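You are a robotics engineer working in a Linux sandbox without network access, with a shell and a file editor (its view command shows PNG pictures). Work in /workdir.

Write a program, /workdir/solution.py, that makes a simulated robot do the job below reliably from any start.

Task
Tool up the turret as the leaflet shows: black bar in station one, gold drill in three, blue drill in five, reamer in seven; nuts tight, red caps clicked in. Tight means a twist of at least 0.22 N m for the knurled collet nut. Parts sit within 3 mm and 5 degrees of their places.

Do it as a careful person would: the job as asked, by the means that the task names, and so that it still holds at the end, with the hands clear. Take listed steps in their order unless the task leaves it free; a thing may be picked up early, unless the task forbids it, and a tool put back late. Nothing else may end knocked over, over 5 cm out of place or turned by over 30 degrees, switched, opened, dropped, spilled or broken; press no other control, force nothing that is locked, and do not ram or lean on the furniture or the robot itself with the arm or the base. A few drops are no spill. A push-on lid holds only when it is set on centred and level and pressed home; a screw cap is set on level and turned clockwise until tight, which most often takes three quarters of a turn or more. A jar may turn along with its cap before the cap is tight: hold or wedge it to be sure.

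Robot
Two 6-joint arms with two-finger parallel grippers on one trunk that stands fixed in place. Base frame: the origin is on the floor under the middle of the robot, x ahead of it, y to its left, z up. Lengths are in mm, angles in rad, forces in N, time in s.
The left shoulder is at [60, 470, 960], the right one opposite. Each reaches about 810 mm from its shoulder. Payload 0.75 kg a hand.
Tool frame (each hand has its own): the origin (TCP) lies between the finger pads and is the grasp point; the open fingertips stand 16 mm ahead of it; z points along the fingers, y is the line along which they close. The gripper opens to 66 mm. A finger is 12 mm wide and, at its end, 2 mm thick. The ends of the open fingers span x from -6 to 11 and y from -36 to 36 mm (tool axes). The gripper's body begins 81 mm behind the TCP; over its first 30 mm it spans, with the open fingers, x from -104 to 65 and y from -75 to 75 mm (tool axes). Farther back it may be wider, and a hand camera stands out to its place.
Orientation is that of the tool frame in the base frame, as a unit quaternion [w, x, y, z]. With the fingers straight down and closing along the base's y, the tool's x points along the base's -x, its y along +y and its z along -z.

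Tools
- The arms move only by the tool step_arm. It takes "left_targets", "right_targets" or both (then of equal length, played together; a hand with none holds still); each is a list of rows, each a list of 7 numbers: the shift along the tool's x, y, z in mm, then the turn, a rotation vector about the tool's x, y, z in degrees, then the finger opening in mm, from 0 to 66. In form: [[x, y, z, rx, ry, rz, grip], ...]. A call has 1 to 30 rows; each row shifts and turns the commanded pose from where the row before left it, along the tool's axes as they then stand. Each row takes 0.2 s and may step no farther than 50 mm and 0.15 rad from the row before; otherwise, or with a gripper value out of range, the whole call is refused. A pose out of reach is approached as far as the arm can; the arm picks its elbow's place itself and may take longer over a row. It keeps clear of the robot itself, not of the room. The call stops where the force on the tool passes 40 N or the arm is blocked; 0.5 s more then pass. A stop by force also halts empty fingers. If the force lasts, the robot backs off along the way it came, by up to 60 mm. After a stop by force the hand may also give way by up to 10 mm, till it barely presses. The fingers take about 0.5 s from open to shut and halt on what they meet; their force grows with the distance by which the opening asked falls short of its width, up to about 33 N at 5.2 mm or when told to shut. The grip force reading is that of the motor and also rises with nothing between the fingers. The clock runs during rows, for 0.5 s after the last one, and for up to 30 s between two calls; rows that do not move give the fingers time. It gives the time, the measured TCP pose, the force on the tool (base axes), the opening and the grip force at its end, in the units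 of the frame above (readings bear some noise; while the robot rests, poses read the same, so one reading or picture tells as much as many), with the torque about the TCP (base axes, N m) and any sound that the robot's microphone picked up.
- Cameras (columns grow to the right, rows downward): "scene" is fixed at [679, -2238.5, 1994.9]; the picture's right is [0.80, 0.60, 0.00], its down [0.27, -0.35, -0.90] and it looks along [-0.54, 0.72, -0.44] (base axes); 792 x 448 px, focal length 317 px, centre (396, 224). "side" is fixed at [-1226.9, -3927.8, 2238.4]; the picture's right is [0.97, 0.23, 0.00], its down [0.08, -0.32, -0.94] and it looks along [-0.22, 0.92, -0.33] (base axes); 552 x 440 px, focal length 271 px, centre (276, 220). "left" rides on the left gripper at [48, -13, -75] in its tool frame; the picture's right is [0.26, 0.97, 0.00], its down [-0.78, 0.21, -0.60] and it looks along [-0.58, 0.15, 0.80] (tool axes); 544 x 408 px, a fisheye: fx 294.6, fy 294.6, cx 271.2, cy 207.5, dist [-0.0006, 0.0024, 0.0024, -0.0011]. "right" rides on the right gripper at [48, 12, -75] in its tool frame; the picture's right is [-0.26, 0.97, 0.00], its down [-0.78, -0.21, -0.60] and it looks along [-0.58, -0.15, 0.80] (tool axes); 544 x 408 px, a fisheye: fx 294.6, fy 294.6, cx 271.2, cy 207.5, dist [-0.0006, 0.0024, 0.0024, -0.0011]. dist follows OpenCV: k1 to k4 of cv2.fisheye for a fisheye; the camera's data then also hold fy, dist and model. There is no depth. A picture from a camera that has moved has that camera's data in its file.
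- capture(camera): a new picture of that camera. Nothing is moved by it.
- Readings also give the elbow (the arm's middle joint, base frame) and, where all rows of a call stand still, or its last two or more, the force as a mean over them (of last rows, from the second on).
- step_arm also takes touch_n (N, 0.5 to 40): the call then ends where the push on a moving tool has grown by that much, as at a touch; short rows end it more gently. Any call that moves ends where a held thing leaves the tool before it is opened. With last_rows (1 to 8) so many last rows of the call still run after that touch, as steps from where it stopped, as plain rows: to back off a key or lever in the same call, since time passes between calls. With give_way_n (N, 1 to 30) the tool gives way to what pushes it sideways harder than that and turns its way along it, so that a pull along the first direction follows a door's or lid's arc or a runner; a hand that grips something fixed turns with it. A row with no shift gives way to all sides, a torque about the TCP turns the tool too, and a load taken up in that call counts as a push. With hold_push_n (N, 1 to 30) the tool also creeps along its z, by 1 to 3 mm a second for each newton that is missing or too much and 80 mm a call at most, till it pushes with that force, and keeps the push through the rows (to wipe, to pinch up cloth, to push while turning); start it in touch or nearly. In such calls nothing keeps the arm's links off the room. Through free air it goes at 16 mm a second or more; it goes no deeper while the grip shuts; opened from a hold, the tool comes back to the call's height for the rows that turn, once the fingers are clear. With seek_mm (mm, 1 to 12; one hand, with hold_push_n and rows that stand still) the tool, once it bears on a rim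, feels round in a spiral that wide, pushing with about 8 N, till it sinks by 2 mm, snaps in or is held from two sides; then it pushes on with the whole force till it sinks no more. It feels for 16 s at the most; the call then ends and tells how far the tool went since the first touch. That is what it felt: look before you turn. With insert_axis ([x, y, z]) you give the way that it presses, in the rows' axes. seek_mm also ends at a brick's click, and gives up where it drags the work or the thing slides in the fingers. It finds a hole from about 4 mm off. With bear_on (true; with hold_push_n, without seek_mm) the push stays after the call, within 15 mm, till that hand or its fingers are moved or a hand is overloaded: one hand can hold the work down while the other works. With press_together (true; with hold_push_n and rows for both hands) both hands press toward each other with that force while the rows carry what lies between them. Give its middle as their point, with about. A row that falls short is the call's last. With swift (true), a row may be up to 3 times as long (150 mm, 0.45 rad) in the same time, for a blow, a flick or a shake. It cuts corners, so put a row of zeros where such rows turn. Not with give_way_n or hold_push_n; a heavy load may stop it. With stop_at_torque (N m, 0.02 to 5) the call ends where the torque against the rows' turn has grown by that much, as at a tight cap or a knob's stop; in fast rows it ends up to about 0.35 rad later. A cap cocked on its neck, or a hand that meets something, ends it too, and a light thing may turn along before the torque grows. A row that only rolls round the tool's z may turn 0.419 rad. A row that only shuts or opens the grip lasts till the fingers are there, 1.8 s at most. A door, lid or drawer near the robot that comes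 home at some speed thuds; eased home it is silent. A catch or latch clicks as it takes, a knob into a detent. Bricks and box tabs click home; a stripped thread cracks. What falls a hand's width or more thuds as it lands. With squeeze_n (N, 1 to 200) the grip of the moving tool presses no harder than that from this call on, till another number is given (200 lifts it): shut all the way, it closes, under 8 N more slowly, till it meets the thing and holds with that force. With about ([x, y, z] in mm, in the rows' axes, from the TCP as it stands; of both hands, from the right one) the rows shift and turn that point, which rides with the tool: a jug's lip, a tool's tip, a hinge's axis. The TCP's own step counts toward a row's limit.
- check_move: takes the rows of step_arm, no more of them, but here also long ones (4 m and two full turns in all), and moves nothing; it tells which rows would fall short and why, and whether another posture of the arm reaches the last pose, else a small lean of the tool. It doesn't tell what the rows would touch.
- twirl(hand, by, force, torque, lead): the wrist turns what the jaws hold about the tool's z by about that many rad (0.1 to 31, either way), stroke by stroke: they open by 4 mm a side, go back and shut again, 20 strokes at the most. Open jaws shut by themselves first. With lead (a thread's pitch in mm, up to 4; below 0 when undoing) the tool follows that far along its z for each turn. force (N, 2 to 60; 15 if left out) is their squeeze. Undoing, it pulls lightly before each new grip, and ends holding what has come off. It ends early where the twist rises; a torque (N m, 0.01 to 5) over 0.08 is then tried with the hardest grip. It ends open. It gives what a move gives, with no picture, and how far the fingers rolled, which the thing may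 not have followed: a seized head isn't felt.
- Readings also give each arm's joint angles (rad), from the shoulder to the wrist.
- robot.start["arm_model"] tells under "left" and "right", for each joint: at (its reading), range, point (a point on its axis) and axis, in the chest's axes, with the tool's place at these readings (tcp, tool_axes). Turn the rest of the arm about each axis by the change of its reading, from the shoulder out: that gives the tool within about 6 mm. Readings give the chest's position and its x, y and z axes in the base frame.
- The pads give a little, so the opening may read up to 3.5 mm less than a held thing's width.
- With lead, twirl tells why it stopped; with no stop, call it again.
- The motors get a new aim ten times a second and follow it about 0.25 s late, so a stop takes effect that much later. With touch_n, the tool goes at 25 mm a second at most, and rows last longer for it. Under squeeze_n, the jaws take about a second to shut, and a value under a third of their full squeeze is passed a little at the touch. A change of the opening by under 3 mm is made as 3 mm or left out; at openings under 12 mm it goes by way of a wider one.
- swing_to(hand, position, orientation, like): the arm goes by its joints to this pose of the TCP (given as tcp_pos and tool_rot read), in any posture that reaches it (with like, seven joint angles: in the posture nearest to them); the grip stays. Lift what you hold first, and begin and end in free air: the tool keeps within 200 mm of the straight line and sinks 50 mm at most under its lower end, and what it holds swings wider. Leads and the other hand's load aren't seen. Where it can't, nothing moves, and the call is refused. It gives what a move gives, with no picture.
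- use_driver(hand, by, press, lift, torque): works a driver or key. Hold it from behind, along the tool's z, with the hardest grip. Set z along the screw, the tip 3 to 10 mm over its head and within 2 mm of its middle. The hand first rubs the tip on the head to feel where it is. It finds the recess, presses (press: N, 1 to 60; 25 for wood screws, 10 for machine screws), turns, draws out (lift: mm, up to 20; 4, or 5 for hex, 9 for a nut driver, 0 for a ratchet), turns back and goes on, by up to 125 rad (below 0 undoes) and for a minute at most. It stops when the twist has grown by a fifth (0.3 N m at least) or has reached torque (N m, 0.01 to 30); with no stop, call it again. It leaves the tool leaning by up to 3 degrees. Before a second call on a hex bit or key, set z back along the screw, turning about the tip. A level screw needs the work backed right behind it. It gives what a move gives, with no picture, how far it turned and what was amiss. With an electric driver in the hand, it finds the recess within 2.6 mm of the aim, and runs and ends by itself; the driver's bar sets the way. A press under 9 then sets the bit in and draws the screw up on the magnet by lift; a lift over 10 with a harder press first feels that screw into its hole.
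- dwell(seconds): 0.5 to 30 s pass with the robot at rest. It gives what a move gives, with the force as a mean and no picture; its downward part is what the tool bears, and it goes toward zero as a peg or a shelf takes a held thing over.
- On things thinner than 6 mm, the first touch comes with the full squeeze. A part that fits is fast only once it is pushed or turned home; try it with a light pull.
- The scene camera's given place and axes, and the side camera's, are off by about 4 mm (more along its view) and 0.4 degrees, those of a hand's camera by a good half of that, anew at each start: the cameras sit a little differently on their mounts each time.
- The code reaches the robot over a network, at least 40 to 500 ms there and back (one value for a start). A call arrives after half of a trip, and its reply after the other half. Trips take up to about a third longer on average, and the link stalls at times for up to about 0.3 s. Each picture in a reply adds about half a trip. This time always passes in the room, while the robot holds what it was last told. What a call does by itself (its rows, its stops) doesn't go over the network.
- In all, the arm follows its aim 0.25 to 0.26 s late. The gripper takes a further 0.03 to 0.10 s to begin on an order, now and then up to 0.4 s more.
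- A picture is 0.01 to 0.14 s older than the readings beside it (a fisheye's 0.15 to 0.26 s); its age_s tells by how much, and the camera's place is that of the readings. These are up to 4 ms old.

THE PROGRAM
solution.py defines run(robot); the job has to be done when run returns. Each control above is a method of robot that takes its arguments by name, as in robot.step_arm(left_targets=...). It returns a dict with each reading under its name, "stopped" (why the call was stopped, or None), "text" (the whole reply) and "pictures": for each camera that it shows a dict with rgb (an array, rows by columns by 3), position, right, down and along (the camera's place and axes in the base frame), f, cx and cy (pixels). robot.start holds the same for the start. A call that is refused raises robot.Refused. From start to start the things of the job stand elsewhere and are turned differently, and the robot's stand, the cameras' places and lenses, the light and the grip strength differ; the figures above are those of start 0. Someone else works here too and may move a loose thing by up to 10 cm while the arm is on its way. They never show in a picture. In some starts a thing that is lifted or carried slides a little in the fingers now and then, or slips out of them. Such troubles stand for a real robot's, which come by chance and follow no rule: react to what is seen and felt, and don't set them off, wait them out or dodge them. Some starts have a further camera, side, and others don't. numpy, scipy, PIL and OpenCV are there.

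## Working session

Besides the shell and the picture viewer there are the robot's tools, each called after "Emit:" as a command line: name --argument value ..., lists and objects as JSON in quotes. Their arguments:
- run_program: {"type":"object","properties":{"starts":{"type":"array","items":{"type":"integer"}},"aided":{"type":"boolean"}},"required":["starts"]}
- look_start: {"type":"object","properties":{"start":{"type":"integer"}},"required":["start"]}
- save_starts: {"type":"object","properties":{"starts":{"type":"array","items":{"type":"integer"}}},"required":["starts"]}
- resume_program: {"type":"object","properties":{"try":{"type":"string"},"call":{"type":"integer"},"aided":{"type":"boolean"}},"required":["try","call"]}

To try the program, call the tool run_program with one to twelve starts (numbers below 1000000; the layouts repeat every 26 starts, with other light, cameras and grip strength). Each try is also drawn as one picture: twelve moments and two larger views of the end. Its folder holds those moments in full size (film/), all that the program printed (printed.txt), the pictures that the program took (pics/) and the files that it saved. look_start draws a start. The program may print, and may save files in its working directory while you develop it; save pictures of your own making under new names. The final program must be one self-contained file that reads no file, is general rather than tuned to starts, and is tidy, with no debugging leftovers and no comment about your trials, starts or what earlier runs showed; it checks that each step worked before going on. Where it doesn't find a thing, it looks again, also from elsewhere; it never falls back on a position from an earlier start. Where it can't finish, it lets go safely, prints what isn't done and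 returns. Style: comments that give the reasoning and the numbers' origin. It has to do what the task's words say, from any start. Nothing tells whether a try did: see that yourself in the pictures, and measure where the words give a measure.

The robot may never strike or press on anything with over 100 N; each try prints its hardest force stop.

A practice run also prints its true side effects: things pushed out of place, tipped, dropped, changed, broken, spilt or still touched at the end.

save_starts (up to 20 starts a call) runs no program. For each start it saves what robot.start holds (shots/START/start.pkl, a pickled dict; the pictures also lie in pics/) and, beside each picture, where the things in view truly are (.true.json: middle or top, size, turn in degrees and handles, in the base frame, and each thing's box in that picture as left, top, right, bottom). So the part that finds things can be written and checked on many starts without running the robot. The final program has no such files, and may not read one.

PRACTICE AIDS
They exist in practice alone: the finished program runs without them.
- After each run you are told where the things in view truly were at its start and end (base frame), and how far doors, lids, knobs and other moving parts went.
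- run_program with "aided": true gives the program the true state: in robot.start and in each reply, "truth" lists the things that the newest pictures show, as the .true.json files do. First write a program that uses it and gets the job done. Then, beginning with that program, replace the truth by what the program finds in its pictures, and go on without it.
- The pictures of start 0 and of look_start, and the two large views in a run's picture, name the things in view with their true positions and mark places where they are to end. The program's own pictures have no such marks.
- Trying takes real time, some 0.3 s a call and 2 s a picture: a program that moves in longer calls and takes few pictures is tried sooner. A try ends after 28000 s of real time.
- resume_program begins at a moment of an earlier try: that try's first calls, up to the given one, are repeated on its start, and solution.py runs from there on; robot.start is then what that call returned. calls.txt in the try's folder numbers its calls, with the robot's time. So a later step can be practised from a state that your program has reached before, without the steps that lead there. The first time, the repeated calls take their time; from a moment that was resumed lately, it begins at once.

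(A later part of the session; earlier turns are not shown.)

```bash
cd /workdir && cat src/b_vision.py src/e_room.py
```

```text
# ------------------------------------------------------------------------------------ camera
# Where each camera is meant to sit on its hand: the figures of the robot's description, with one
# more digit from the pictures' own data.
MOUNTS = {hand: Pose([47.75, 12.65 * s, -74.5], Rotation.from_matrix(np.array(
    [[-0.2567 * s, 0.9665, 0], [-0.7751, -0.2060 * s, -0.5972], [-0.5773, -0.1532 * s, 0.8020]]).T).as_matrix())
    for hand, s in MIRROR.items()}


class Lens:
    """OpenCV's fisheye model, in the camera's own axes (right, down, along)."""

    def __init__(self, picture):
        self.f = np.array([picture["f"], picture.get("fy", picture["f"])], float)
        self.c = np.array([picture["cx"], picture["cy"]], float)
        self.k = [float(k) for k in picture["dist"]]
        self.height, self.width = picture["rgb"].shape[:2]

    def _stretch(self, theta):
        t, k = theta * theta, self.k
        return 1 + t * (k[0] + t * (k[1] + t * (k[2] + t * k[3])))

    def project(self, points):
        r = np.hypot(points[..., 0], points[..., 1]) + 1e-9
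        theta = np.arctan2(r, points[..., 2])
        scale = theta * self._stretch(np.minimum(theta, 1.3)) / r
        return points[..., :2] * scale[..., None] * self.f + self.c

    def rays(self, pixels):
        d = (np.asarray(pixels, float) - self.c) / self.f
        bent = np.hypot(d[..., 0], d[..., 1]) + 1e-9
        theta = bent / self._stretch(bent / self._stretch(bent))
        return np.concatenate([d * (np.sin(theta) / bent)[..., None], np.cos(theta)[..., None]], -1)


def sample(image, pixels, how=cv2.INTER_LINEAR):
    """The image's values at an array of pixel places; 0 outside it."""
    places = np.ascontiguousarray(pixels, np.float32).reshape(-1, 2)
    count = len(places)
    padded = np.zeros((count // 1024 + 1, 1024, 2), np.float32)
    padded.reshape(-1, 2)[:count] = np.clip(places, -1e4, 1e4)
    values = cv2.remap(image, padded, None, how).reshape(padded.size // 2, -1)[:count]
    return values.reshape(pixels.shape[:-1] + image.shape[2:])


# One finger as convex pieces (blade, knuckle, foot), in tool axes with y counted outward from the
# jaw. Triangulated from the hand cameras' pictures, with the opening as the base line.
TIP_BACK, TIP_FRONT, TIP_OUTER = np.array([(-1.1, 0, 16.3), (8.7, 0.05, 16.4), (8.55, 1.7, 16.8)])
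BLADE_HEEL, BLADE_RIDGE = np.array([(-27.4, 7.3, -54.8), (14.0, 14.3, -11.2)])
FINGER_PIECES = [
    np.array([TIP_BACK, TIP_FRONT, TIP_OUTER, BLADE_HEEL, BLADE_RIDGE, (-24, 20, -55), (18, 5.5, -41), (20, 27, -41.5)]),
    np.array([(17.5 + 10 * math.cos(a), y, -49.5 + 10 * math.sin(a)) for y in (6.3, 26.8) for a in np.arange(12) / 1.9]),
    np.array([(x, y, z) for x, z in ((-27, -55), (22, -55), (26, -72), (-20, -78)) for y in (7, 29)], float)]


def finger_points(points, side, opening):
    return (points + [0, opening / 2, 0]) * [1, side, 1]


class View:
    """A hand camera's picture, with the camera's true pose as well as it is known."""

    def __init__(self, hand, picture, q, opening):
        self.hand, self.q, self.opening = hand, q, opening
        self.lens = Lens(picture)
        self.rgb = np.ascontiguousarray(picture["rgb"][..., :3], np.uint8)
        self.camera = self.tool = self.free = None
        self.blockers = []  # the other arm and the load, which hide what is behind them
        self.anchored = False

    @property
    def image(self):
        return smoothed(self)

    @cached_property
    def blurred(self):
        return cv2.GaussianBlur(self.rgb, (0, 0), 1.0)

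    def place(self, camera, mount):
        self.camera, self.tool = camera, camera @ mount.inv()

    def mask_fingers(self, mount, margin=4):
        """Marks as free the pixels that show neither a finger nor the lens's dark rim."""
        lens = self.lens
        free = np.zeros((lens.height, lens.width), np.uint8)
        cv2.circle(free, (round(lens.c[0]), round(lens.c[1])), round(1.04 * lens.f[0]), 1, -1)
        share = np.linspace(0, 1, 7)[:, None, None, None]
        for side in (-1, 1):
            for piece in FINGER_PIECES:
                corners = mount.inv()(finger_points(piece, side, self.opening))
                # Straight edges bow in a fisheye, so points along them go into the outline too.
                cloud = (corners[:, None] * share + corners[None] * (1 - share)).reshape(-1, 3)
                cv2.fillConvexPoly(free, cv2.convexHull(np.round(lens.project(cloud)).astype(np.int32)), 0)
        disc = cv2.getStructuringElement(cv2.MORPH_ELLIPSE, (2 * margin + 1, 2 * margin + 1))
        self.free = cv2.erode(free, disc, borderValue=0)

    def project(self, points, camera=None):
        camera = camera or self.camera
        return self.lens.project((np.asarray(points, float) - camera.p) @ camera.R)

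    def shows(self, points):
        return sample(self.free, self.project(points), cv2.INTER_NEAREST) > 0

    def on_level(self, pixels, z):
        rays = self.lens.rays(pixels) @ self.camera.R.T
        return self.camera.p + rays * ((z - self.camera.p[2]) / np.minimum(rays[..., 2], -1e-3))[..., None]


@lru_cache(maxsize=8)
def smoothed(view):
    """The picture without its grain. The root curve keeps edges between dark things in play."""
    return cv2.GaussianBlur(np.float32(255 * (np.arange(256) / 255) ** 0.75)[view.rgb], (0, 0), 0.7)


# ------------------------------------------------------------------------------ edge fitting
class Edges:
    """Points on a model's edges.

    way is the edge's direction; side leads from the edge into the darker surface, and is zero
    where either side may be the darker one.
    """

    def __init__(self, points, way, side=None):
        self.points, self.way = np.asarray(points, float), np.asarray(way, float)
        self.side = np.zeros_like(self.points) if side is None else np.asarray(side, float)

    def __len__(self):
        return len(self.points)

    def __getitem__(self, keep):
        return Edges(self.points[keep], self.way[keep], self.side[keep])

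    def moved(self, pose):
        return Edges(pose(self.points), self.way @ pose.R.T, self.side @ pose.R.T)

    @staticmethod
    def joined(many):
        return Edges(*(np.vstack([np.zeros((0, 3))] + [getattr(e, name) for e in many])
                       for name in ("points", "way", "side")))

    @staticmethod
    def line(a, b, spacing, side=(0, 0, 0)):
        a, b = np.asarray(a, float), np.asarray(b, float)
        n = max(2, round(norm(b - a) / spacing))
        share = (np.arange(n)[:, None] + 0.5) / n
        return Edges(a + share * (b - a), np.tile(unit(b - a), (n, 1)), np.tile(side, (n, 1)))

    @staticmethod
    def circle(centre, radius, count, dark_inside=0, axis=UP):
        u, v = across(axis)
        a = np.arange(count)[:, None] * 2 * math.pi / count
        out = np.cos(a) * u + np.sin(a) * v
        return Edges(centre + radius * out, np.cos(a) * v - np.sin(a) * u, -dark_inside * out)


def finger_edges(opening):
    """The edges of the fingers that stand out against what lies behind: end, back and ridge."""
    lines = []
    for side in (-1, 1):
        inside = finger_points(np.array([4.0, 5.0, -7.0]), side, opening)
        for a, b, first, last in ((TIP_BACK, TIP_FRONT, 0.15, 0.85), (TIP_BACK, BLADE_HEEL, 0.03, 0.75),
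                                  (TIP_OUTER, BLADE_RIDGE, 0.05, 0.95)):
            a, b = finger_points(a + np.outer([first, last], b - a), side, opening)
            lines.append(Edges.line(a, b, 1.0, inside - (a + b) / 2))
    return Edges.joined(lines)


def edge_frames(view, camera, edges):
    """Each point's pixel, the edge's normal there, and the shift along that normal for each mm."""
    pixels = view.project(edges.points, camera)
    slope = (view.project(edges.points[:, None] + 0.05 * np.eye(3), camera) - pixels[:, None]) / 0.05
    way = np.einsum("nk,nkd->nd", edges.way, slope)
    way /= np.linalg.norm(way, axis=1)[:, None] + 1e-9
    normal = np.c_[-way[:, 1], way[:, 0]]
    return pixels, normal, np.einsum("nkd,nd->nk", slope, normal)


def find_edges(view, camera, edges, reach, masked=True):
    """Looks across each model edge for the picture's edge, up to reach pixels each way.

    Returns its offset in pixels, a weight from 0 to 1, the pixels for each mm that the point
    moves, and whether the point could be looked at.
    """
    pixels, normal, gain = edge_frames(view, camera, edges)
    steps = np.arange(-math.ceil(reach) - 2, math.ceil(reach) + 3, dtype=float)
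    places = pixels[:, None] + steps[:, None] * normal[:, None]
    along = np.c_[normal[:, 1], -normal[:, 0]][:, None]
    profile = sum(sample(view.image, places + k * along) for k in (-1.0, 0.0, 1.0)) / 3
    change = (profile[:, 2:] - profile[:, :-2]) / 2
    strength = np.sqrt((change ** 2).mean(2))
    darker = np.sign((edges.side * gain).sum(1))[:, None]
    strength = np.where(darker * change.mean(2) > 0, 0, strength)
    free = view.free if masked else np.ones_like(view.free)
    clear = sample(free, places[:, 1:-1], cv2.INTER_NEAREST) > 0
    before, middle, after = strength[:, :-2], strength[:, 1:-1], strength[:, 2:]
    peak = (middle >= before) & (middle > after) & clear[:, 1:-1]
    # The root keeps a strong stray edge from outbidding the near one.
    merit = np.where(peak, np.sqrt(middle) * np.exp(-0.5 * (steps[2:-2] / (0.7 * reach)) ** 2), 0)
    rows, best = np.arange(len(pixels)), merit.argmax(1)
    a, b, c = before[rows, best], middle[rows, best], after[rows, best]
    offset = steps[2:-2][best] + np.clip(0.5 * (a - c) / np.minimum(a - 2 * b + c, -1e-6), -0.5, 0.5)
    seen = clear[:, clear.shape[1] // 2]
    # Grain gives slopes of up to 1.5 levels a pixel; from 7.5 on an edge counts in full.
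    weight = np.clip((b - 1.5) / 6, 0, 1) * (merit[rows, best] > 0) * seen
    return offset, weight, gain, seen


EDGE_NOISE = 1.0  # pixels; more than one point's scatter, as neighbours share their errors


def robust_step(rows, offset, weight, scale, prior, prior_step):
    """Least squares for rows @ step = offset with a prior, far points counting less and less.

    Returns the step, and the information matrix and vector that the edges alone give.
    """
    step = np.zeros(rows.shape[1])
    for width in (2 * scale, scale, scale):
        w = weight / (1 + ((offset - rows @ step) / width) ** 2) ** 2 / EDGE_NOISE ** 2
        information, vector = (rows.T * w) @ rows, (rows.T * w) @ offset
        step = np.linalg.solve(information + prior, vector + prior @ prior_step)
    return step, information, vector


def agreement(offset, weight, seen):
    """The share of the points in view that lie on an edge of the picture."""
    return float((np.minimum(2 * weight, 1) * np.exp(-0.5 * (offset / 0.9) ** 2)).sum() / max(seen.sum(), 1))


def fit_camera(view, camera, doubt, edges, reaches, start=None, masked=True):
    """Moves the camera till the edges fall on those of its picture.

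    Returns the pose, the edges' information about it, their agreement and how many were in view.
    """
    prior, fitted = np.linalg.inv(doubt), start or camera
    for reach in reaches:
        offset, weight, gain, seen = find_edges(view, fitted, edges, reach, masked)
        rows = -np.hstack([gain, cross(edges.points - fitted.p, gain)])
        step, information, vector = robust_step(rows, offset, weight, 0.4 * reach, prior, fitted.step_to(camera))
        fitted = fitted.nudged(step)
    pull = vector - information @ step
    return fitted, (information, pull), agreement(offset - rows @ step, weight, seen), int(seen.sum())


# ------------------------------------------------------------------------------ keeping clear
def balls_along(a, b, first, last):
    """Overlapping balls (x, y, z, radius) from a to b."""
    a, b = np.r_[a, first], np.r_[b, last]
    return np.linspace(a, b, max(2, math.ceil(norm(b[:3] - a[:3]) / (0.9 * max(first, last))) + 1))


# The hand, as one hand's camera shows the other: fingers, rail, camera, bracket and wrist. The
# balls behind the fingers are 4 mm too large, as the arm's place is less sure than the tool's.
FINGER_BALLS = np.vstack(
    [balls_along((tip, 1.3, 14.6), (pad, 4.5, 0), 1.8, 3.8) for tip, pad in ((0.6, -3.5), (3.8, 2.5), (7.1, 8.5))]
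    + [balls_along((pad, 6.3, -6), (root, 16, -50), 5.3, 11) for pad, root in ((-4.5, -17), (2, 0), (8, 18))]
    + [balls_along((-14, 18, -68), (14, 18, -68), 13, 13)])
PALM_BALLS = np.vstack(
    [balls_along((x, -66, -86), (x, 66, -86), 14, 14) for x in (-10, 10)]
    + [balls_along((30, 11, -85), (51, 13, -82), 12, 14), balls_along((-28, 0, -94), (-28, 0, -120), 16, 20)]
    + [balls_along((-60, y, -122), (-92, y, -112), 18, 19) for y in (-12, 12)]
    + [balls_along((0, 0, -118), (0, 0, -200), 25, 36)]) + [0, 0, 0, 4]
LINK_RADIUS = 42.0


@lru_cache(maxsize=64)
def hand_balls(hand, opening):
    fingers = [(FINGER_BALLS + [0, opening / 2, 0, 0]) * [1, side, 1, 1] for side in (-1, 1)]
    return np.vstack(fingers + [PALM_BALLS * [1, MIRROR[hand], 1, 1]])


def link_balls(places):
    share = np.linspace(0, 1, 7)[:, None]
    points = np.vstack([places[0] + share * (places[1] - places[0]), places[1] + share * (places[2] - places[1])])
    return np.c_[points[4:], np.full(len(points) - 4, LINK_RADIUS)]


def placed(balls, pose):
    return np.c_[pose(balls[:, :3]), balls[:, 3]]


class Balls:
    """A solid made of balls."""

    def __init__(self, name, balls):
        self.name, self.points, self.radii = name, balls[:, :3], balls[:, 3]
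        self.centre = self.points.mean(0)
        self.reach = float((np.linalg.norm(self.points - self.centre, axis=1) + self.radii).max())

    def distance(self, points):
        return (np.linalg.norm(points[..., None, :] - self.points, axis=-1) - self.radii).min(-1)

    def hides(self, eye, points, grow=0.0):
        rays, centres = (points - eye).reshape(-1, 3), self.points - eye
        length = np.linalg.norm(rays, axis=1)[:, None] + 1e-9

        def meets(some, middles, radii):
            along = rays[some] @ middles.T / length[some]
            nearest = np.clip(along, 0, length[some])
            return ((middles ** 2).sum(1) - 2 * along * nearest + nearest ** 2 < (radii + grow) ** 2).any(1)

        out = meets(slice(None), (self.centre - eye)[None], self.reach)
        close = np.flatnonzero(out)
        for some in np.array_split(close, len(close) // 1000 + 1):  # in pieces, to save memory
            out[some] = meets(some, centres, self.radii)
        return out.reshape(points.shape[:-1])


def clearance(balls, solids, enough=40.0):
    """The least gap between the balls and the solids, where that is less than enough."""
    points, radii = balls[:, :3], balls[:, 3]
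    low, high = (points - radii[:, None]).min(0), (points + radii[:, None]).max(0)
    least = enough
    for solid in solids:
        if norm(solid.centre - np.clip(solid.centre, low, high)) - solid.reach < least:
            near = ((points - solid.centre) ** 2).sum(1) < (solid.reach + radii + max(least, 0)) ** 2
            if near.any():
                least = min(least, float((solid.distance(points[near]) - radii[near]).min()))
    return least


# The robot stops short of its own trunk, a plate with a pedestal under each shoulder. These
# bounds are those at which check_move begins to say so.
TRUNK = [Prism("trunk", Pose(np.zeros(3)), rectangle(-250, 180, -590, 590), 700, 840)] + [
    Rod("pedestal", shoulder - 120 * UP, UP, 170, 100) for shoulder in SHOULDER.values()]


def trunk_gap(hand, q):
    """How far the arm is from the trunk by its readings, which are what the robot goes by."""
    tool, places, _ = links(hand, q)
    if min(tool.p[0], places[2, 0]) > 310:
        return math.inf
    return clearance(np.vstack([placed(hand_balls(hand, 50), tool), link_balls(places)]), TRUNK)


def usable(hand, q):
    return joint_room(q) > 0 and trunk_gap(hand, q) > 0


def strain(q, load=0.0):
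    """What speaks against a posture: a straight elbow (more so with a load, in kg) or wrist, and joints near their ends."""
    return (max(0.0, 0.9 - q[2]) * 8 + max(0.0, 0.75 - q[2]) * (22 + 120 * load) + max(0.0, 0.6 - q[4]) * 10 + 0.8 * abs(q[3])
            + max(0.0, 0.25 - joint_room(q)) * 10)


def raised(hand, q, height):
    """The posture that much higher: straight up, or where that would stretch the arm, about the shoulder."""
    if not height:
        return q
    tool = forward(hand, q)
    # At 1130 mm the hand is clear of everything; further up, the wrist would come over the shoulder.
    height = float(np.clip(1130 - tool.p[2], 0, height))
    swing = height / max(norm((tool.p - SHOULDER[hand])[:2]), 200)
    straight_up = inverse(hand, tool.shifted(UP * height))
    if joint_room(straight_up) > 0 and straight_up[2] > 0.8 and np.abs(straight_up - q).max() < 1.2:
        return straight_up
    return np.clip(q + swing * np.array([0, -1, 0, 0, math.cos(q[3]), 0]), JOINT_LOW, JOINT_HIGH)


def edge_room(bench, points):
    """How far points are from the table's edges."""
    x, y, _ = bench.inv()(points).T
    front, side = np.min(TABLE, 0)
    return np.minimum(x - front, -side - abs(y))


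def peril(bench, first, last):
    """What speaks against carrying a part's lowest point along this line, should it fall on the way.

    The higher it falls from, the farther it rolls: off the table, or to where no arm can take it.
    """
    points = first + np.linspace(0.1, 0.9, 5)[:, None] * (last - first)
    reach = np.min([np.linalg.norm((points - shoulder)[:, :2], axis=1) for shoulder in SHOULDER.values()], 0)
    room, height = np.minimum(edge_room(bench, points), 680 - reach).clip(0), (points[:, 2] - bench.p[2]).clip(0)
    return norm(last - first) * np.mean(0.05 + (height + 20) / (height + 120) * np.exp(-room / (height + 60)))


def between(path, step=0.06):
    """The path with postures put in so that no joint moves more than a step."""
    return [a + (b - a) * share for a, b in zip(path, path[1:])
            for share in np.linspace(0, 1, math.ceil(np.abs(b - a).max() / step) + 1)[1:]]
```

```bash
cd /workdir && cat src/f_rig.py
```

```text
# ----------------------------------------------------------------------------- driving the arms
class Trouble(Exception):
    """A step did not come out as it should."""


class Surprise(Trouble):
    """A part lies otherwise than was planned for, but how is known."""


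OPEN = 66.0
STRETCHED = 1.0  # under this elbow angle, the joints' friction alone can read as 40 N on the tool


def slack(q):
    """How far each joint's command has to be ahead of it before friction lets it go.

    Read off the joints' lag in either direction and taken a quarter low, since too much would
    make the arm overshoot. The shoulder's grows with its load, that is with the wrist's reach.
    """
    reach = (about_y(q[1]) @ UPPER_ARM)[0] + FOREARM * math.sin(q[1] + q[2])
    return np.array([2.6, 0.022 * reach, 3.0, 0.5, 1.0, 2.5]) * 1e-3


def pace(q):
    """The longest row, in mm. A stretched arm goes slowly, since its drag would stop the move."""
    return float(np.clip(45 * (q[2] - 0.45), 10, 40))


def frame(position, axes):
    return Pose(position, Rotation.from_matrix(np.array(axes, float).T).as_matrix())


def picture_pose(picture):
    return frame(picture["position"], [picture[name] for name in ("right", "down", "along")])


def refined(hand, q, pose):
    """Joint readings, sharpened by a reading of the tool's pose; both are rounded."""
    J = jacobian(hand, q) / spread(0.2, 0.06)[:, None]
    miss = forward(hand, q).step_to(pose) / spread(0.2, 0.06)
    return q + np.linalg.solve(J.T @ J + np.eye(6) / (0.15 * DEG) ** 2, J.T @ miss)


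class Arm:
    def __init__(self, hand):
        self.hand = hand
        self.way = np.zeros(6)  # the direction in which each joint last went
        self.grip = OPEN
        self.load = None
        self.aim = None  # while it feels its way or presses: the posture that its command stands for
        self.q = self.opening = self.force = self.moment = None
        self.resting = True
        self.stops = 0  # those that have been put down to friction since the arm was last drawn in

    @property
    def origin(self):
        """The posture that the next move is reckoned from."""
        return self.q if self.aim is None else self.aim

    @property
    def lead(self):
        """How far the command has gone on without the tool."""
        return forward(self.hand, self.origin).p - forward(self.hand, self.q).p

    def read(self, reply):
        w, *xyz = reply[f"{self.hand}_tool_rot"]
        pose = Pose(reply[f"{self.hand}_tcp_pos"], Rotation.from_quat([*xyz, w]).as_matrix())
        self.q = refined(self.hand, np.array(reply[f"{self.hand}_joint angles"])[REAL_JOINTS], pose)
        self.opening = reply[f"{self.hand}_gripper_width"]
        self.force, self.moment = (np.array(reply[f"{self.hand}_{name}"]) for name in ("contact_force", "moment"))

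    def row(self, shift=(0, 0, 0), rotation=(0, 0, 0)):
        return [float(v) for v in (*shift, *np.degrees(rotation), self.grip)]

    def rows(self, path):
        """The rows that lead the joints from where they are along the path.

        Each joint's command leads by its slack, so that it sets off at once when it turns back.
        """
        rows, q = [], self.origin
        command = forward(self.hand, q + self.way * slack(q))
        for goal in path:
            self.way = np.where(np.abs(goal - q) > 0.6e-3, np.sign(goal - q), self.way)
            speeds = [jacobian(self.hand, posture) @ (goal - q) for posture in np.linspace(q, goal, 3)]
            count = max(math.ceil(max(norm(v[:3]) / min(pace(q), pace(goal)), norm(v[3:]) / 0.12, 1)) for v in speeds)
            for posture in np.linspace(q, goal, count + 1)[1:]:
                step = command.step_to(forward(self.hand, posture + self.way * slack(posture)))
                # With the change of lead added, a step may pass the 50 mm and 0.15 rad that a row can take.
                parts = math.ceil(max(norm(step[:3]) / 49, norm(step[3:]) / 0.147, 1))
                for _ in range(parts):
                    rows.append(self.row(step[:3] @ command.R / parts, step[3:] @ command.R / parts))
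                    command = command.nudged(step / parts)
            q = goal
        return rows


class Rig:
    """The robot's controls, in true poses."""

    def __init__(self, robot):
        self.robot = robot
        self.arms = {hand: Arm(hand) for hand in HANDS}
        self.reply = None
        self.clicks = 0
        self.attempt, self.setbacks = [], []  # places and holds: those being tried, and those that went wrong
        self.read(robot.start)
        self.calibration = Calibration()

    def read(self, reply):
        self.reply = reply
        self.clicks += any(sound in str(reply.get("heard")) for sound in ("snap", "click"))
        for arm in self.arms.values():
            arm.read(reply)
        return reply

    def note_setback(self):
        self.attempt, self.setbacks = [], self.setbacks + self.attempt

    def tool(self, hand):
        return self.calibration.tool(hand, self.arms[hand].q)

    def send(self, hand, rows):
        """Plays the rows; returns False if a stretched arm's own friction may have stopped them."""
        arm = self.arms[hand]
        for first in range(0, len(rows), 30):
            try:
                stopped = self.read(self.robot.step_arm(**{f"{hand}_targets": rows[first:first + 30]}))["stopped"]
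            except self.robot.Refused as refusal:
                raise Trouble(f"a move of the {hand} arm was refused: {refusal}") from refusal
            arm.stops = arm.stops + bool(stopped) if arm.q[2] < STRETCHED else 0
            if stopped:
                # A stop puts the command on the tool's measured pose.
                arm.aim, arm.way, arm.resting = None, np.zeros(6), True
                if "force" in stopped and 0 < arm.stops <= 8:
                    return False
                arm.stops = 0
                raise Trouble(f"the {hand} arm was {stopped}")
        arm.resting = not any(rows[-1][:6])
        return True

    def follow(self, hand, path, rest=0, pressing=False):
        """Leads the arm along a path of postures.

        In free air the next move starts from where this one truly ends, which makes up for sag
        and friction. Against a thing that would pile up the push, so there it starts from the aim.
        """
        arm = self.arms[hand]
        while not self.send(hand, arm.rows(path) + [arm.row()] * rest):
            nearest = min(range(len(path)), key=lambda k: norm(path[k] - arm.q))
            path = path[nearest:]
        arm.aim = path[-1] if pressing else None

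    def line(self, hand, start, end, spacing=12.0):
        """The postures along a straight move of the tool, without the first."""
        step = start.step_to(end)
        count = math.ceil(max(norm(step[:3]) / spacing, norm(step[3:]) / 0.1, 1e-6))
        path = [self.calibration.joints(hand, start.nudged(step * k / count)) for k in range(1, count + 1)]
        if any(map(beyond_reserve, path)):
            raise Trouble(f"the {hand} arm cannot follow a straight line there")
        return path

    def glide(self, hand, goal, spacing=12.0, rest=0, pressing=False):
        start = self.calibration.tool(hand, self.arms[hand].origin)
        self.follow(hand, self.line(hand, start, goal, spacing), rest=rest, pressing=pressing)

    def shift(self, hand, move):
        """Shifts the command without turning it: any turn jogs the wrist by some 4 mrad."""
        arm = self.arms[hand]
        start = forward(hand, arm.origin)
        goal = inverse(hand, start.shifted(move))
        if beyond_reserve(goal):
            raise Trouble(f"the {hand} arm is at the end of its reach")
        count = max(1, math.ceil(norm(move) / 5))
        if self.send(hand, [arm.row(start.R.T @ move / count)] * count + [arm.row()]):
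            arm.way = np.where(np.abs(goal - arm.origin) > 1.5e-3, np.sign(goal - arm.origin), arm.way)
            arm.aim = goal

    def settle(self, hand, goal, point, within=(0.8, 1.5), tries=6):
        """Brings a point of the tool to its place in the goal pose, within so much (level, in height).

        The joints stick and slip, so each try ends a little differently; returns the last miss.
        """
        for attempt in range(tries + 1):
            before = self.tool(hand)(point)
            miss = before - goal(point)
            if attempt == tries or (norm(miss[:2]) < within[0] + 0.1 * attempt and abs(miss[2]) < within[1] + 0.2 * attempt):
                return miss
            self.glide(hand, goal, rest=1, pressing=True)
            if attempt and norm(miss) > 4 and norm(self.tool(hand)(point) - before) < 0.15 * norm(miss):
                raise Trouble(f"something is in the way of the {hand} hand")
            self.arms[hand].aim = None

    def relax(self, hand):
        """Takes back what the command presses with, so that the hand stays put when it opens."""
        arm = self.arms[hand]
        if norm(arm.lead) > 2:
            way = arm.way
            self.shift(hand, -arm.lead)
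            arm.way = way
        arm.aim = None

    def set_grip(self, hand, opening):
        arm = self.arms[hand]
        arm.grip = float(np.clip(opening, 0, OPEN))
        while not self.send(hand, [arm.row()]):
            pass

    def picture(self, hand):
        arm = self.arms[hand]
        if not arm.resting:
            # A picture is a quarter of a second older than the readings that go with it.
            self.send(hand, [arm.row()])
        picture = self.robot.capture(camera=hand)["pictures"][hand]
        # The picture's own pose is the finest reading of the arm that there is.
        arm.q = refined(hand, arm.q, picture_pose(picture) @ MOUNTS[hand].inv())
        return View(hand, picture, arm.q, arm.opening)

    def balls(self, hand, q=None, opening=None):
        """The arm with its hand and load, as balls in the base frame."""
        arm = self.arms[hand]
        q = arm.q if q is None else q
        tool, places, _ = links(hand, q + self.calibration.arm(hand)[:6])
        own = hand_balls(hand, arm.opening if opening is None else opening)
        if arm.load:
            own = np.vstack([own, placed(arm.load.kind.balls, arm.load.grasp)])
        return placed(np.vstack([placed(own, tool), link_balls(places)]), self.calibration.trunks[hand])

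    def other_arm(self, hand):
        balls = self.balls(OTHER[hand])
        # The robot keeps a wide berth of its own from the other arm, and stops short within it.
        return Balls("other arm", balls[balls[:, 3] > 8] + [0, 0, 0, 15])

    def carrying_paths(self, hand, goal):
        """Paths by two more postures, first those from which a part that fell would be least in peril."""
        arm, bench = self.arms[hand], self.calibration.bench
        across = flat(heading(forward(hand, goal).p - forward(hand, arm.q).p) + math.pi / 2)

        def foot(q):
            return arm.load.kind.lowest(self.calibration.tool(hand, q) @ arm.load.grasp)

        def vias(end, other):
            third = forward(hand, end + (other - end) / 3)
            beside = [inverse(hand, third.shifted(side * across)) for side in range(-120, 121, 60)]
            beside = [q for q in beside if usable(hand, q) and strain(q) < strain(end) + 3]
            postures = [raised(hand, q, up) for q in [end] + beside for up in (0, 25, 50, 80, 120, 170)]
            return [(q, foot(q), peril(bench, foot(end), foot(q))) for q in postures]

        pairs = itertools.product(vias(arm.q, goal), vias(goal, arm.q))
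        rated = [(going + peril(bench, a, b) + coming, [arm.q, first, last, goal]) for (first, a, going), (last, b, coming) in pairs]
        return [path for _, path in sorted(rated, key=lambda pair: pair[0])]

    def route(self, hand, goal, solids):
        """A path of postures to the goal that keeps clear: as low as it can be, else over the top."""
        start, solids = self.arms[hand].q, solids + [self.other_arm(hand)]
        ends = [(forward(hand, q).p, clearance(self.balls(hand, q), solids)) for q in (start, goal)]

        @lru_cache(maxsize=None)
        def spare_between(first, last):
            least = math.inf
            for q in between([np.array(first), np.array(last)]):
                # On the move the arm trails and cuts corners by up to 20 mm; near the ends, where
                # it is slow, it has only to keep the gap that it has there.
                needed = min(22.0, *(gap - 1.5 + 0.15 * norm(forward(hand, q).p - place) for place, gap in ends))
                least = min(least, clearance(self.balls(hand, q), solids) - needed, trunk_gap(hand, q) + 5)
                if least < -8:
                    break
            return least

        def spares(path):
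            return (spare_between(tuple(path[k]), tuple(path[k + 1])) for k in (0, 2, 1))

        plain = [[start, raised(hand, start, first), raised(hand, goal, last), goal] for first, last in (
            (0, 0), (40, 40), (90, 90), (0, 90), (90, 0), (150, 150), (230, 230), (310, 310))]
        paths = self.carrying_paths(hand, goal) + plain if self.arms[hand].load else plain
        path = next((path for path in paths if all(spare >= 0 for spare in spares(path))), None)
        path = path or max(plain, key=lambda path: min(spares(path)))
        if min(spares(path)) < -8:
            raise Trouble(f"the {hand} arm has no clear way")
        return [q for q in path[1:3] if min(norm(q - start), norm(q - goal)) > 1e-6] + [goal]

    def travel(self, hand, goal, solids, rest=0):
        if beyond_reserve(goal):
            raise Trouble(f"the {hand} arm does not reach there")
        path = [self.arms[hand].q] + self.route(hand, goal, solids)
        # The last twentieth goes in a row of its own, so that the arm does not swing past.
        self.follow(hand, between(path[:-1] + [goal + 0.05 * (path[-2] - goal), goal], 0.5), rest=rest)
        if norm(forward(hand, self.arms[hand].q).p - forward(hand, goal).p) > 45:
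            raise Trouble(f"the {hand} arm has not arrived")
```

```bash
cd /workdir && cat src/g_find.py
```

```text
# ------------------------------------------------------------------------------ finding things
def colour_ratios(view, pixels):
    """At these pixels the logarithms of red over green, of green over blue, and of green."""
    red, green, blue = np.moveaxis(np.log(np.float32(sample(view.blurred, pixels)) + 6), -1, 0)
    return np.stack([red - green, green - blue, green], -1)


def has_colour(colour, ratios):
    """Sorts colour ratios, taken against those of the bench's wood, by the parts' materials."""
    redder, yellower, lighter = np.moveaxis(ratios, -1, 0)
    grey = (redder < -0.06) & (yellower < -0.1) & (yellower > -0.55)
    return {"red": redder > 0.45, "brass": (redder < 0.45) & (yellower > 0.22), "blue": yellower < -0.55,
            "black": grey & (lighter < -0.5),
            # Steel also mirrors the wood, so only about half of it looks grey.
            "steel": grey & (lighter > -0.85)}[colour]


class Backdrop:
    """What a view should show if the bench were bare, and where it shows something else."""

    def __init__(self, view, bench, solids, wood=None):
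        pixels = np.stack(np.meshgrid(np.arange(0.0, view.lens.width, 2), np.arange(0.0, view.lens.height, 2)), -1)
        ratios, free = colour_ratios(view, pixels), view.free[::2, ::2] > 0
        self.evidence = np.zeros(free.shape, np.float32)  # 1: something else, -1: bare, 0: cannot tell
        self.wood = wood  # the table's colour; the one handed in is for views that show too little of it
        stations = [station(n)[:2] for n in range(1, 9)]
        tops = [(TABLE, 0.0, [], 0), (OCTAGON, TURRET_TOP, stations, STATION_RADIUS)] + list(RACKS.values())
        for corners, top, holes, radius in tops:
            points = view.on_level(pixels, bench.p[2] + top)
            on = free & (Prism("top", bench, corners, -99, 99).distance(points) < -3)
            local = bench.inv()(points[on])[:, :2]
            plain = ~hidden(solids + view.blockers, view.camera.p, points[on] + 3 * UP, 2.0)
            for hole in holes:
                plain &= np.linalg.norm(local - hole, axis=1) > radius + 3
            if corners is OCTAGON:
                plain &= np.linalg.norm(local, axis=1) > HUB_RADIUS + 4
            on[on] = plain
            if on.sum() < 300:
                continue
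            usual = np.median(ratios[on], 0)
            off = ratios[on] - usual
            # Shadows keep the colour to within 0.05 and darken by 0.6 at most.
            self.evidence[on] = np.where((np.hypot(off[:, 0], off[:, 1]) > 0.12) | (off[:, 2] < -0.75), 1, -1)
            if corners is TABLE and (wood is None or (on.sum() > 1500 and norm((usual - wood)[:2]) < 0.1)):
                self.wood = usual


@lru_cache(maxsize=8)
def edge_field(view):
    """Each pixel's edge strength (0 to 1) and direction, as a vector of twice its angle."""
    dx, dy = (cv2.Sobel(view.image, cv2.CV_32F, *order, scale=1 / 8) for order in ((1, 0), (0, 1)))
    xx, yy, xy = (dx * dx).mean(2), (dy * dy).mean(2), (dx * dy).mean(2)
    weight = np.clip((np.sqrt(xx + yy) - 2) / 5, 0, 1) / (xx + yy + 1e-6) * view.free
    return cv2.GaussianBlur(np.dstack([(xx - yy) * weight, 2 * xy * weight]), (0, 0), 1.3)


def ground_grid(xs, ys):
    return np.stack([*np.meshgrid(xs, ys, indexing="ij"), np.zeros((len(xs), len(ys)))], -1)


def leaflet_place(views, bench):
    """The leaflet's place on the bench: the rectangle of its size where no view shows wood."""
    size = 2.0
    xs, ys = np.arange(90, 480, size), np.arange(-460, 460, size)
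    grid = bench(ground_grid(xs, ys))
    wood = np.zeros(grid.shape[:2], np.float32)
    for view in views:
        wood += (sample(view.backdrop.evidence, view.project(grid) / 2, cv2.INTER_NEAREST) < 0) & ~hidden(
            fixture_solids(bench), view.camera.p, grid + UP)
    wood = np.minimum(wood, 1)
    rim = outline(rectangle(0, LEAFLET_DEPTH, -LEAFLET_WIDTH / 2, LEAFLET_WIDTH / 2), 0, 1)
    rim = rim[rim.points[:, 0] < 0.6 * LEAFLET_DEPTH]
    places = ground_grid(np.arange(130, 300, 3.0), np.arange(-180, 180, 5.0)).reshape(-1, 3)
    best = None
    for angle in np.arange(-21, 22, 1.5) * DEG:
        turned = rim.moved(Pose(np.zeros(3), about_z(angle)))
        merit = 0
        for step in (-9, -3, 3, 9):
            cells = ((places[:, None] + turned.points + step * turned.side)[..., :2] - [xs[0], ys[0]]) / size
            merit = merit + np.sign(step) * sample(wood, cells[..., ::-1]).mean(1)
        if best is None or merit.max() > best[0]:
            best = merit.max(), Pose(places[merit.argmax()], about_z(angle))
    return best[1]


def level_under(points, bench):
    """The height over the table of the fixture, if any, that lies under each point."""
    level = np.zeros(points.shape[:-1])
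    for solid in fixture_solids(bench):
        if isinstance(solid, Prism):
            over = solid.distance(points * [1, 1, 0] + UP * (bench.p[2] + 1)) < 0
            level[over] = np.maximum(level[over], solid.high)
    return level


class Clutter:
    """Cells over the bench, rated by how well the views agree that something stands there."""

    def __init__(self, views, bench, solids):
        size = 4.0
        grid = bench(ground_grid(np.arange(-210, 400, size), np.arange(-590, 590, size)))
        level = level_under(grid, bench)
        grid[..., 2] += level
        self.cells = grid + UP * np.array([5.0, 18.0, 34.0, 60.0])[:, None, None, None]
        total, count = np.zeros((2,) + self.cells.shape[:-1], np.float32)
        for view in views:
            evidence = sample(view.backdrop.evidence, view.project(self.cells) / 2, cv2.INTER_NEAREST)
            told = evidence != 0
            evidence[told] *= ~hidden(solids, view.camera.p, self.cells[told])
            total += evidence
            count += np.abs(evidence)
        self.merit = np.array([cv2.GaussianBlur(layer, (0, 0), 5 / size) for layer in np.maximum(total / (count + 1), 0)])
        # Steel hardly shows on steel, so all of the fixtures' tops is worth a try in the end.
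        self.merit[0] = np.maximum(self.merit[0], 0.11 * (level > 20))
        self.known = []
        for solid in solids:
            if solid.name == "leaflet base":
                self.merit[:, solid.distance(self.cells[0]) < 4] = 0
            elif isinstance(solid, Rod) and solid.name != "hub":
                self.strike_off([solid])

    def strike_off(self, rods):
        self.known += rods
        for rod in rods:
            self.merit[rod.distance(self.cells) < 12] = 0

    def is_open(self, spot):
        return all(rod.distance(spot) > 10 for rod in self.known)

    def spots(self, most):
        """The best places, one by one."""
        for _ in range(most):
            if self.merit.max() < 0.1:
                return
            spot = self.cells[np.unravel_index(self.merit.argmax(), self.merit.shape)]
            self.merit[:, np.linalg.norm((self.cells[0] - spot)[..., :2], axis=-1) < 24] = 0
            yield spot


def views_of(point, views, solids, most=5):
    """The views that show the point and its surroundings best."""
    cloud = point + 20 * np.array([(0, 0, 0), (1, 0, 0), (-1, 0, 0), (0, 1, 0), (0, -1, 0), (0, 0, 1)])
    rated = []
    for view in views:
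        share = (view.shows(cloud) & ~hidden(solids + view.blockers, view.camera.p, cloud + 3 * UP)).mean()
        if share > 0.4:
            rated.append((share ** 2 / norm(point - view.camera.p), view))
    return [view for _, view in sorted(rated, key=lambda pair: -pair[0])[:most]]


def part_edges(kind, pose, view, solids, spacing):
    edges = kind.edges(pose, view.camera.p, spacing)
    edges = edges[view.shows(edges.points)]
    return edges[~hidden(solids + view.blockers, view.camera.p, edges.points + 0.7 * UP, -0.3)]


class Fit:
    """A part's pose as fitted to the edges in some views, and how well it suits them."""

    def __init__(self, kind, pose, doubt, views, solids, reaches=(5, 3, 2), start=None):
        """pose and doubt are what is known beforehand: the spread of the middle's place and of the turn."""
        self.kind, self.views = kind, views
        middle = Pose(UP * kind.length / 2)
        expected, fitted, prior = pose @ middle, (start or pose) @ middle, np.linalg.inv(doubt)
        for reach in reaches:
            found, rows = [], []
            for view in views:
                edges = part_edges(kind, fitted @ middle.inv(), view, solids, 2.0)
                offset, weight, gain, seen = find_edges(view, view.camera, edges, reach)
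                found.append((offset, weight, seen))
                rows.append(np.hstack([gain, cross(edges.points - fitted.p, gain)]))
            (offset, weight, seen), rows = (np.concatenate(column) for column in zip(*found)), np.vstack(rows)
            step, self.information, _ = robust_step(rows, offset, weight, 0.4 * reach, prior, fitted.step_to(expected))
            fitted = fitted.nudged(step)
        self.pose, self.middle = fitted @ middle.inv(), fitted.p
        self.count = int(seen.sum())
        # A few points in view agree with anything, so they count as so many misses more.
        self.agrees = agreement(offset - rows @ step, weight, seen) * self.count / (self.count + 12)
        self.solids = solids

    @cached_property
    def coloured(self):
        """From 0 to 1: whether the part's place has the part's colour."""
        core, found = self.pose(self.kind.core), []
        for view in self.views:
            shown = core[view.shows(core) & ~hidden(self.solids + view.blockers, view.camera.p, core, -0.5)]
            found.append(has_colour(self.kind.colour, colour_ratios(view, view.project(shown)) - view.backdrop.wood))
        found = np.concatenate(found)
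        return min(1.0, found.sum() / (len(found) + 2) / {"steel": 0.45, "black": 0.6}.get(self.kind.colour, 0.75))

    @property
    def merit(self):
        return self.agrees * self.coloured


STANDING = np.diag(spread([2.5, 2.5, 0.3], 0.1) ** 2)


def credit(fit):
    """The merit of a loose part's fit. Leaning and standing on its head are rare, so they take better evidence."""
    upward = fit.pose.R[2, 2]
    return fit.merit - 0.1 * (math.cos(55 * DEG) < abs(upward) < math.cos(0.5 * DEG)) - 0.03 * (upward < -0.9)


def fit_at_rest(kind, pose, views, bench, solids):
    """Fits a loose part as resting in the hole, or on the level surface, that it is close to."""
    def fit(start, doubt):
        return Fit(kind, start, doubt, views, solids, (7, 4, 3, 2))

    def over_ground(point):
        return UP * (point[2] - bench.p[2] - level_under(point[None], bench)[0])

    axis, middle = pose.R[:, 2], pose(UP * kind.length / 2)
    foot, tilt = middle - UP * kind.length / 2, math.acos(min(abs(axis[2]), 1.0))
    if tilt < 7 * DEG and not kind.stands:
        # It can only be in a hole, and that keeps it upright.
        return fit(Pose(foot), np.diag(spread([0.8, 0.8, 0.5], 0.5) ** 2))
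    seat = min((bench(station(number)) - UP * SHANK for number in (1, 3, 5, 7)), key=lambda seat: norm(seat - pose.p))
    if tilt < 7 * DEG and kind.sections[0][1] == SHANK and norm(seat - pose.p) < 5:
        return fit(Pose(seat), np.diag(spread(0.4, 0.1) ** 2))
    low, doubt = kind.lowest(pose), np.diag(spread([2, 2, 1], 3) ** 2)
    if norm(over_ground(low)) < 6:
        rise = np.r_[UP, cross(low - middle, UP)]  # of the lowest point, for each shift and turn
        pose, doubt = pose.shifted(-over_ground(low)), np.linalg.inv(np.linalg.inv(doubt) + np.outer(rise, rise) / 0.3 ** 2)
    fits = [fit(pose, doubt)]
    if kind.stands and tilt < 35 * DEG and norm(over_ground(foot)) < 6:
        fits.append(fit(kind.resting(UP * np.sign(axis[2]), foot - over_ground(foot)), STANDING))
    return max(fits, key=credit)


@lru_cache(maxsize=None)
def any_direction(kind):
    """Directions for a part's axis: some 18 degrees apart all over the sphere, and closer as it lies."""
    sphere = [math.sqrt(1 - h * h) * flat(2.39996 * k) + h * UP for k, h in enumerate(np.linspace(-1, 1, 130))]
    return sphere + [kind.lying_axis(a) for a in np.linspace(0, 2 * math.pi, round(kind.length / 2), endpoint=False)]


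def search_part(kind, spot, directions, views, solids, bench):
    """Tries the part near the spot with its axis in these directions; returns the best fits."""
    steps = np.arange(-21, 22, 3.0)
    grid, ground = ground_grid(steps, steps).reshape(-1, 3), np.r_[spot[:2], bench.p[2]]
    levels = level_under(ground + grid, bench)
    # Upright it may stand in a hole; otherwise it rests on the table or on a fixture.
    sunk = (grid[:, None] + np.outer(np.arange(levels[len(grid) // 2], -2, -3.5), UP)).reshape(-1, 3)
    rated = []
    for axis in directions:
        shifts = sunk if axis[2] == 1 else grid + np.outer(levels, UP)
        pose = kind.resting(axis, ground)
        middle, merit, count = pose(UP * kind.length / 2), 0, 12
        for view in views:
            edges = kind.edges(pose, view.camera.p, 5.0)
            edges = edges[~hidden(solids, view.camera.p, edges.points + UP * (levels[len(grid) // 2] + 1))]
            pixels, normal, _ = edge_frames(view, view.camera, edges)
            # Over so small a range the whole outline just slides across the picture.
            slide = view.project(middle + shifts) - view.project(middle)
            field = sample(edge_field(view), pixels + slide[:, None], cv2.INTER_NEAREST)
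            merit = merit + field[..., 0] @ (normal[:, 0] ** 2 - normal[:, 1] ** 2) + field[..., 1] @ (2 * normal.prod(1))
            count += len(edges)
        rated.append((merit.max() / count, pose.shifted(shifts[merit.argmax()])))
    doubt = np.diag(spread(4, 10) ** 2)
    return [Fit(kind, pose, doubt, views, solids, (4, 3, 2, 2)) for _, pose in sorted(rated, key=lambda pair: -pair[0])[:6]]


def is_credible(fit, bench, solids):
    """Whether a part can be there, and shows more of itself than a scrap that any stray edge would match."""
    low = bench.inv()(fit.kind.lowest(fit.pose))
    in_hole = min(norm(low[:2] - hole) for hole in HOLES) < 12
    others = [solid for solid in solids if isinstance(solid, Rod) or not in_hole]
    return (fit.pose.R[2, 2] > 0.99 or fit.count > 150) and clearance(placed(fit.kind.balls, fit.pose), others, 0.0) > -4


# The merit of a part in its true pose is 0.5 to 0.85; that of anything else seldom passes 0.45.
FAIR, SURE, PLAIN = 0.42, 0.53, 0.65


class Search:
    """Finds as many of the wanted kinds as it can, where no solid is as yet, and yields their fits."""

    def __init__(self, wanted, views, bench, solids):
        self.wanted, self.views, self.bench, self.solids = list(wanted), views, bench, list(solids)
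        self.clutter = Clutter(views, bench, solids)
        self.doubtful = []

    def tries(self, spot, kinds, views, upright=False):
        near = views_of(spot, views, self.solids)
        return [fit for kind in dict.fromkeys(kinds) if near
                for fit in search_part(kind, spot, [UP] if upright else any_direction(kind), near, self.solids, self.bench)]

    def best(self, tries, views, least):
        """The best credible fit that comes of these tries, either way round, if its merit is enough."""
        fits = [fit_at_rest(fit.kind, pose, views_of(fit.middle, views, self.solids) or fit.views, self.bench, self.solids)
                for fit in tries if fit.merit > least - 0.06 for pose in (fit.pose, fit.kind.end_for_end(fit.pose))]
        return max((fit for fit in fits if fit.merit > least and is_credible(fit, self.bench, self.solids)), key=credit, default=None)

    def take(self, fit):
        self.wanted.remove(fit.kind)
        self.solids.extend(fit.kind.rods(fit.pose))
        self.clutter.strike_off(fit.kind.rods(fit.pose))
        return fit

    def standing(self):
        """Most parts stand upright, which is quick to try."""
        for spot in self.clutter.spots(50):
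            best = self.best(self.tries(spot, self.wanted, self.views, upright=True), self.views, SURE)
            if best and best.merit < PLAIN:
                # A squat part on its side passes fairly well for one that stands.
                other = self.best(self.tries(spot, [best.kind], self.views), self.views, SURE)
                best = max(best, other or best, key=credit)
            if best and best.pose.R[2, 2] > 0.99:
                yield self.take(best)
            else:
                self.doubtful.append(spot)

    def hunches(self, effort):
        """Fits of what is left over, in any pose, from so many tries: plain ones at once, then the best of the rest."""
        spare = []
        for spot in itertools.chain(self.doubtful, self.clutter.spots(effort)):
            if effort > 0 and self.wanted and self.clutter.is_open(spot):
                effort -= len(set(self.wanted))
                best = self.best(self.tries(spot, self.wanted, self.views), self.views, FAIR)
                if best and credit(best) > PLAIN:
                    yield best
                elif best:
                    spare.append(best)
        yield from sorted(spare, key=credit, reverse=True)

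    def fallen(self, effort, close_ups):
        """Has a close look at each hunch: edges that happened to line up no longer do so from elsewhere."""
        visited = []
        for hunch in self.hunches(effort):
            spot = hunch.middle
            if (hunch.kind in self.wanted and len(visited) < 8 and self.clutter.is_open(spot)
                    and all(norm(spot - place) > 15 for place in visited)):
                visited.append(spot)
                views = views_of(spot, close_ups(spot) + self.views, self.solids, 3)
                best = self.best(self.tries(spot, self.wanted, views) + [hunch], views, SURE - 0.05)
                if best:
                    yield self.take(best)


def find_tools(wanted, slots, views, solids):
    """The fits of those tools that stand in one of the slots."""
    doubt, fits, found = np.diag(spread([1, 1, 0.5], 2) ** 2), [], []
    for pose in slots:
        near = views_of(pose(60 * UP), views, solids)
        fits += [Fit(kind, pose, doubt, near, solids, (3, 2)) for kind in wanted if near]
    for fit in sorted(fits, key=lambda fit: -fit.merit):
        if fit.merit > 0.35 and all(fit.kind is not other.kind and norm(fit.pose.p - other.pose.p) > 20 for other in found):
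            found.append(fit)
    return found
```

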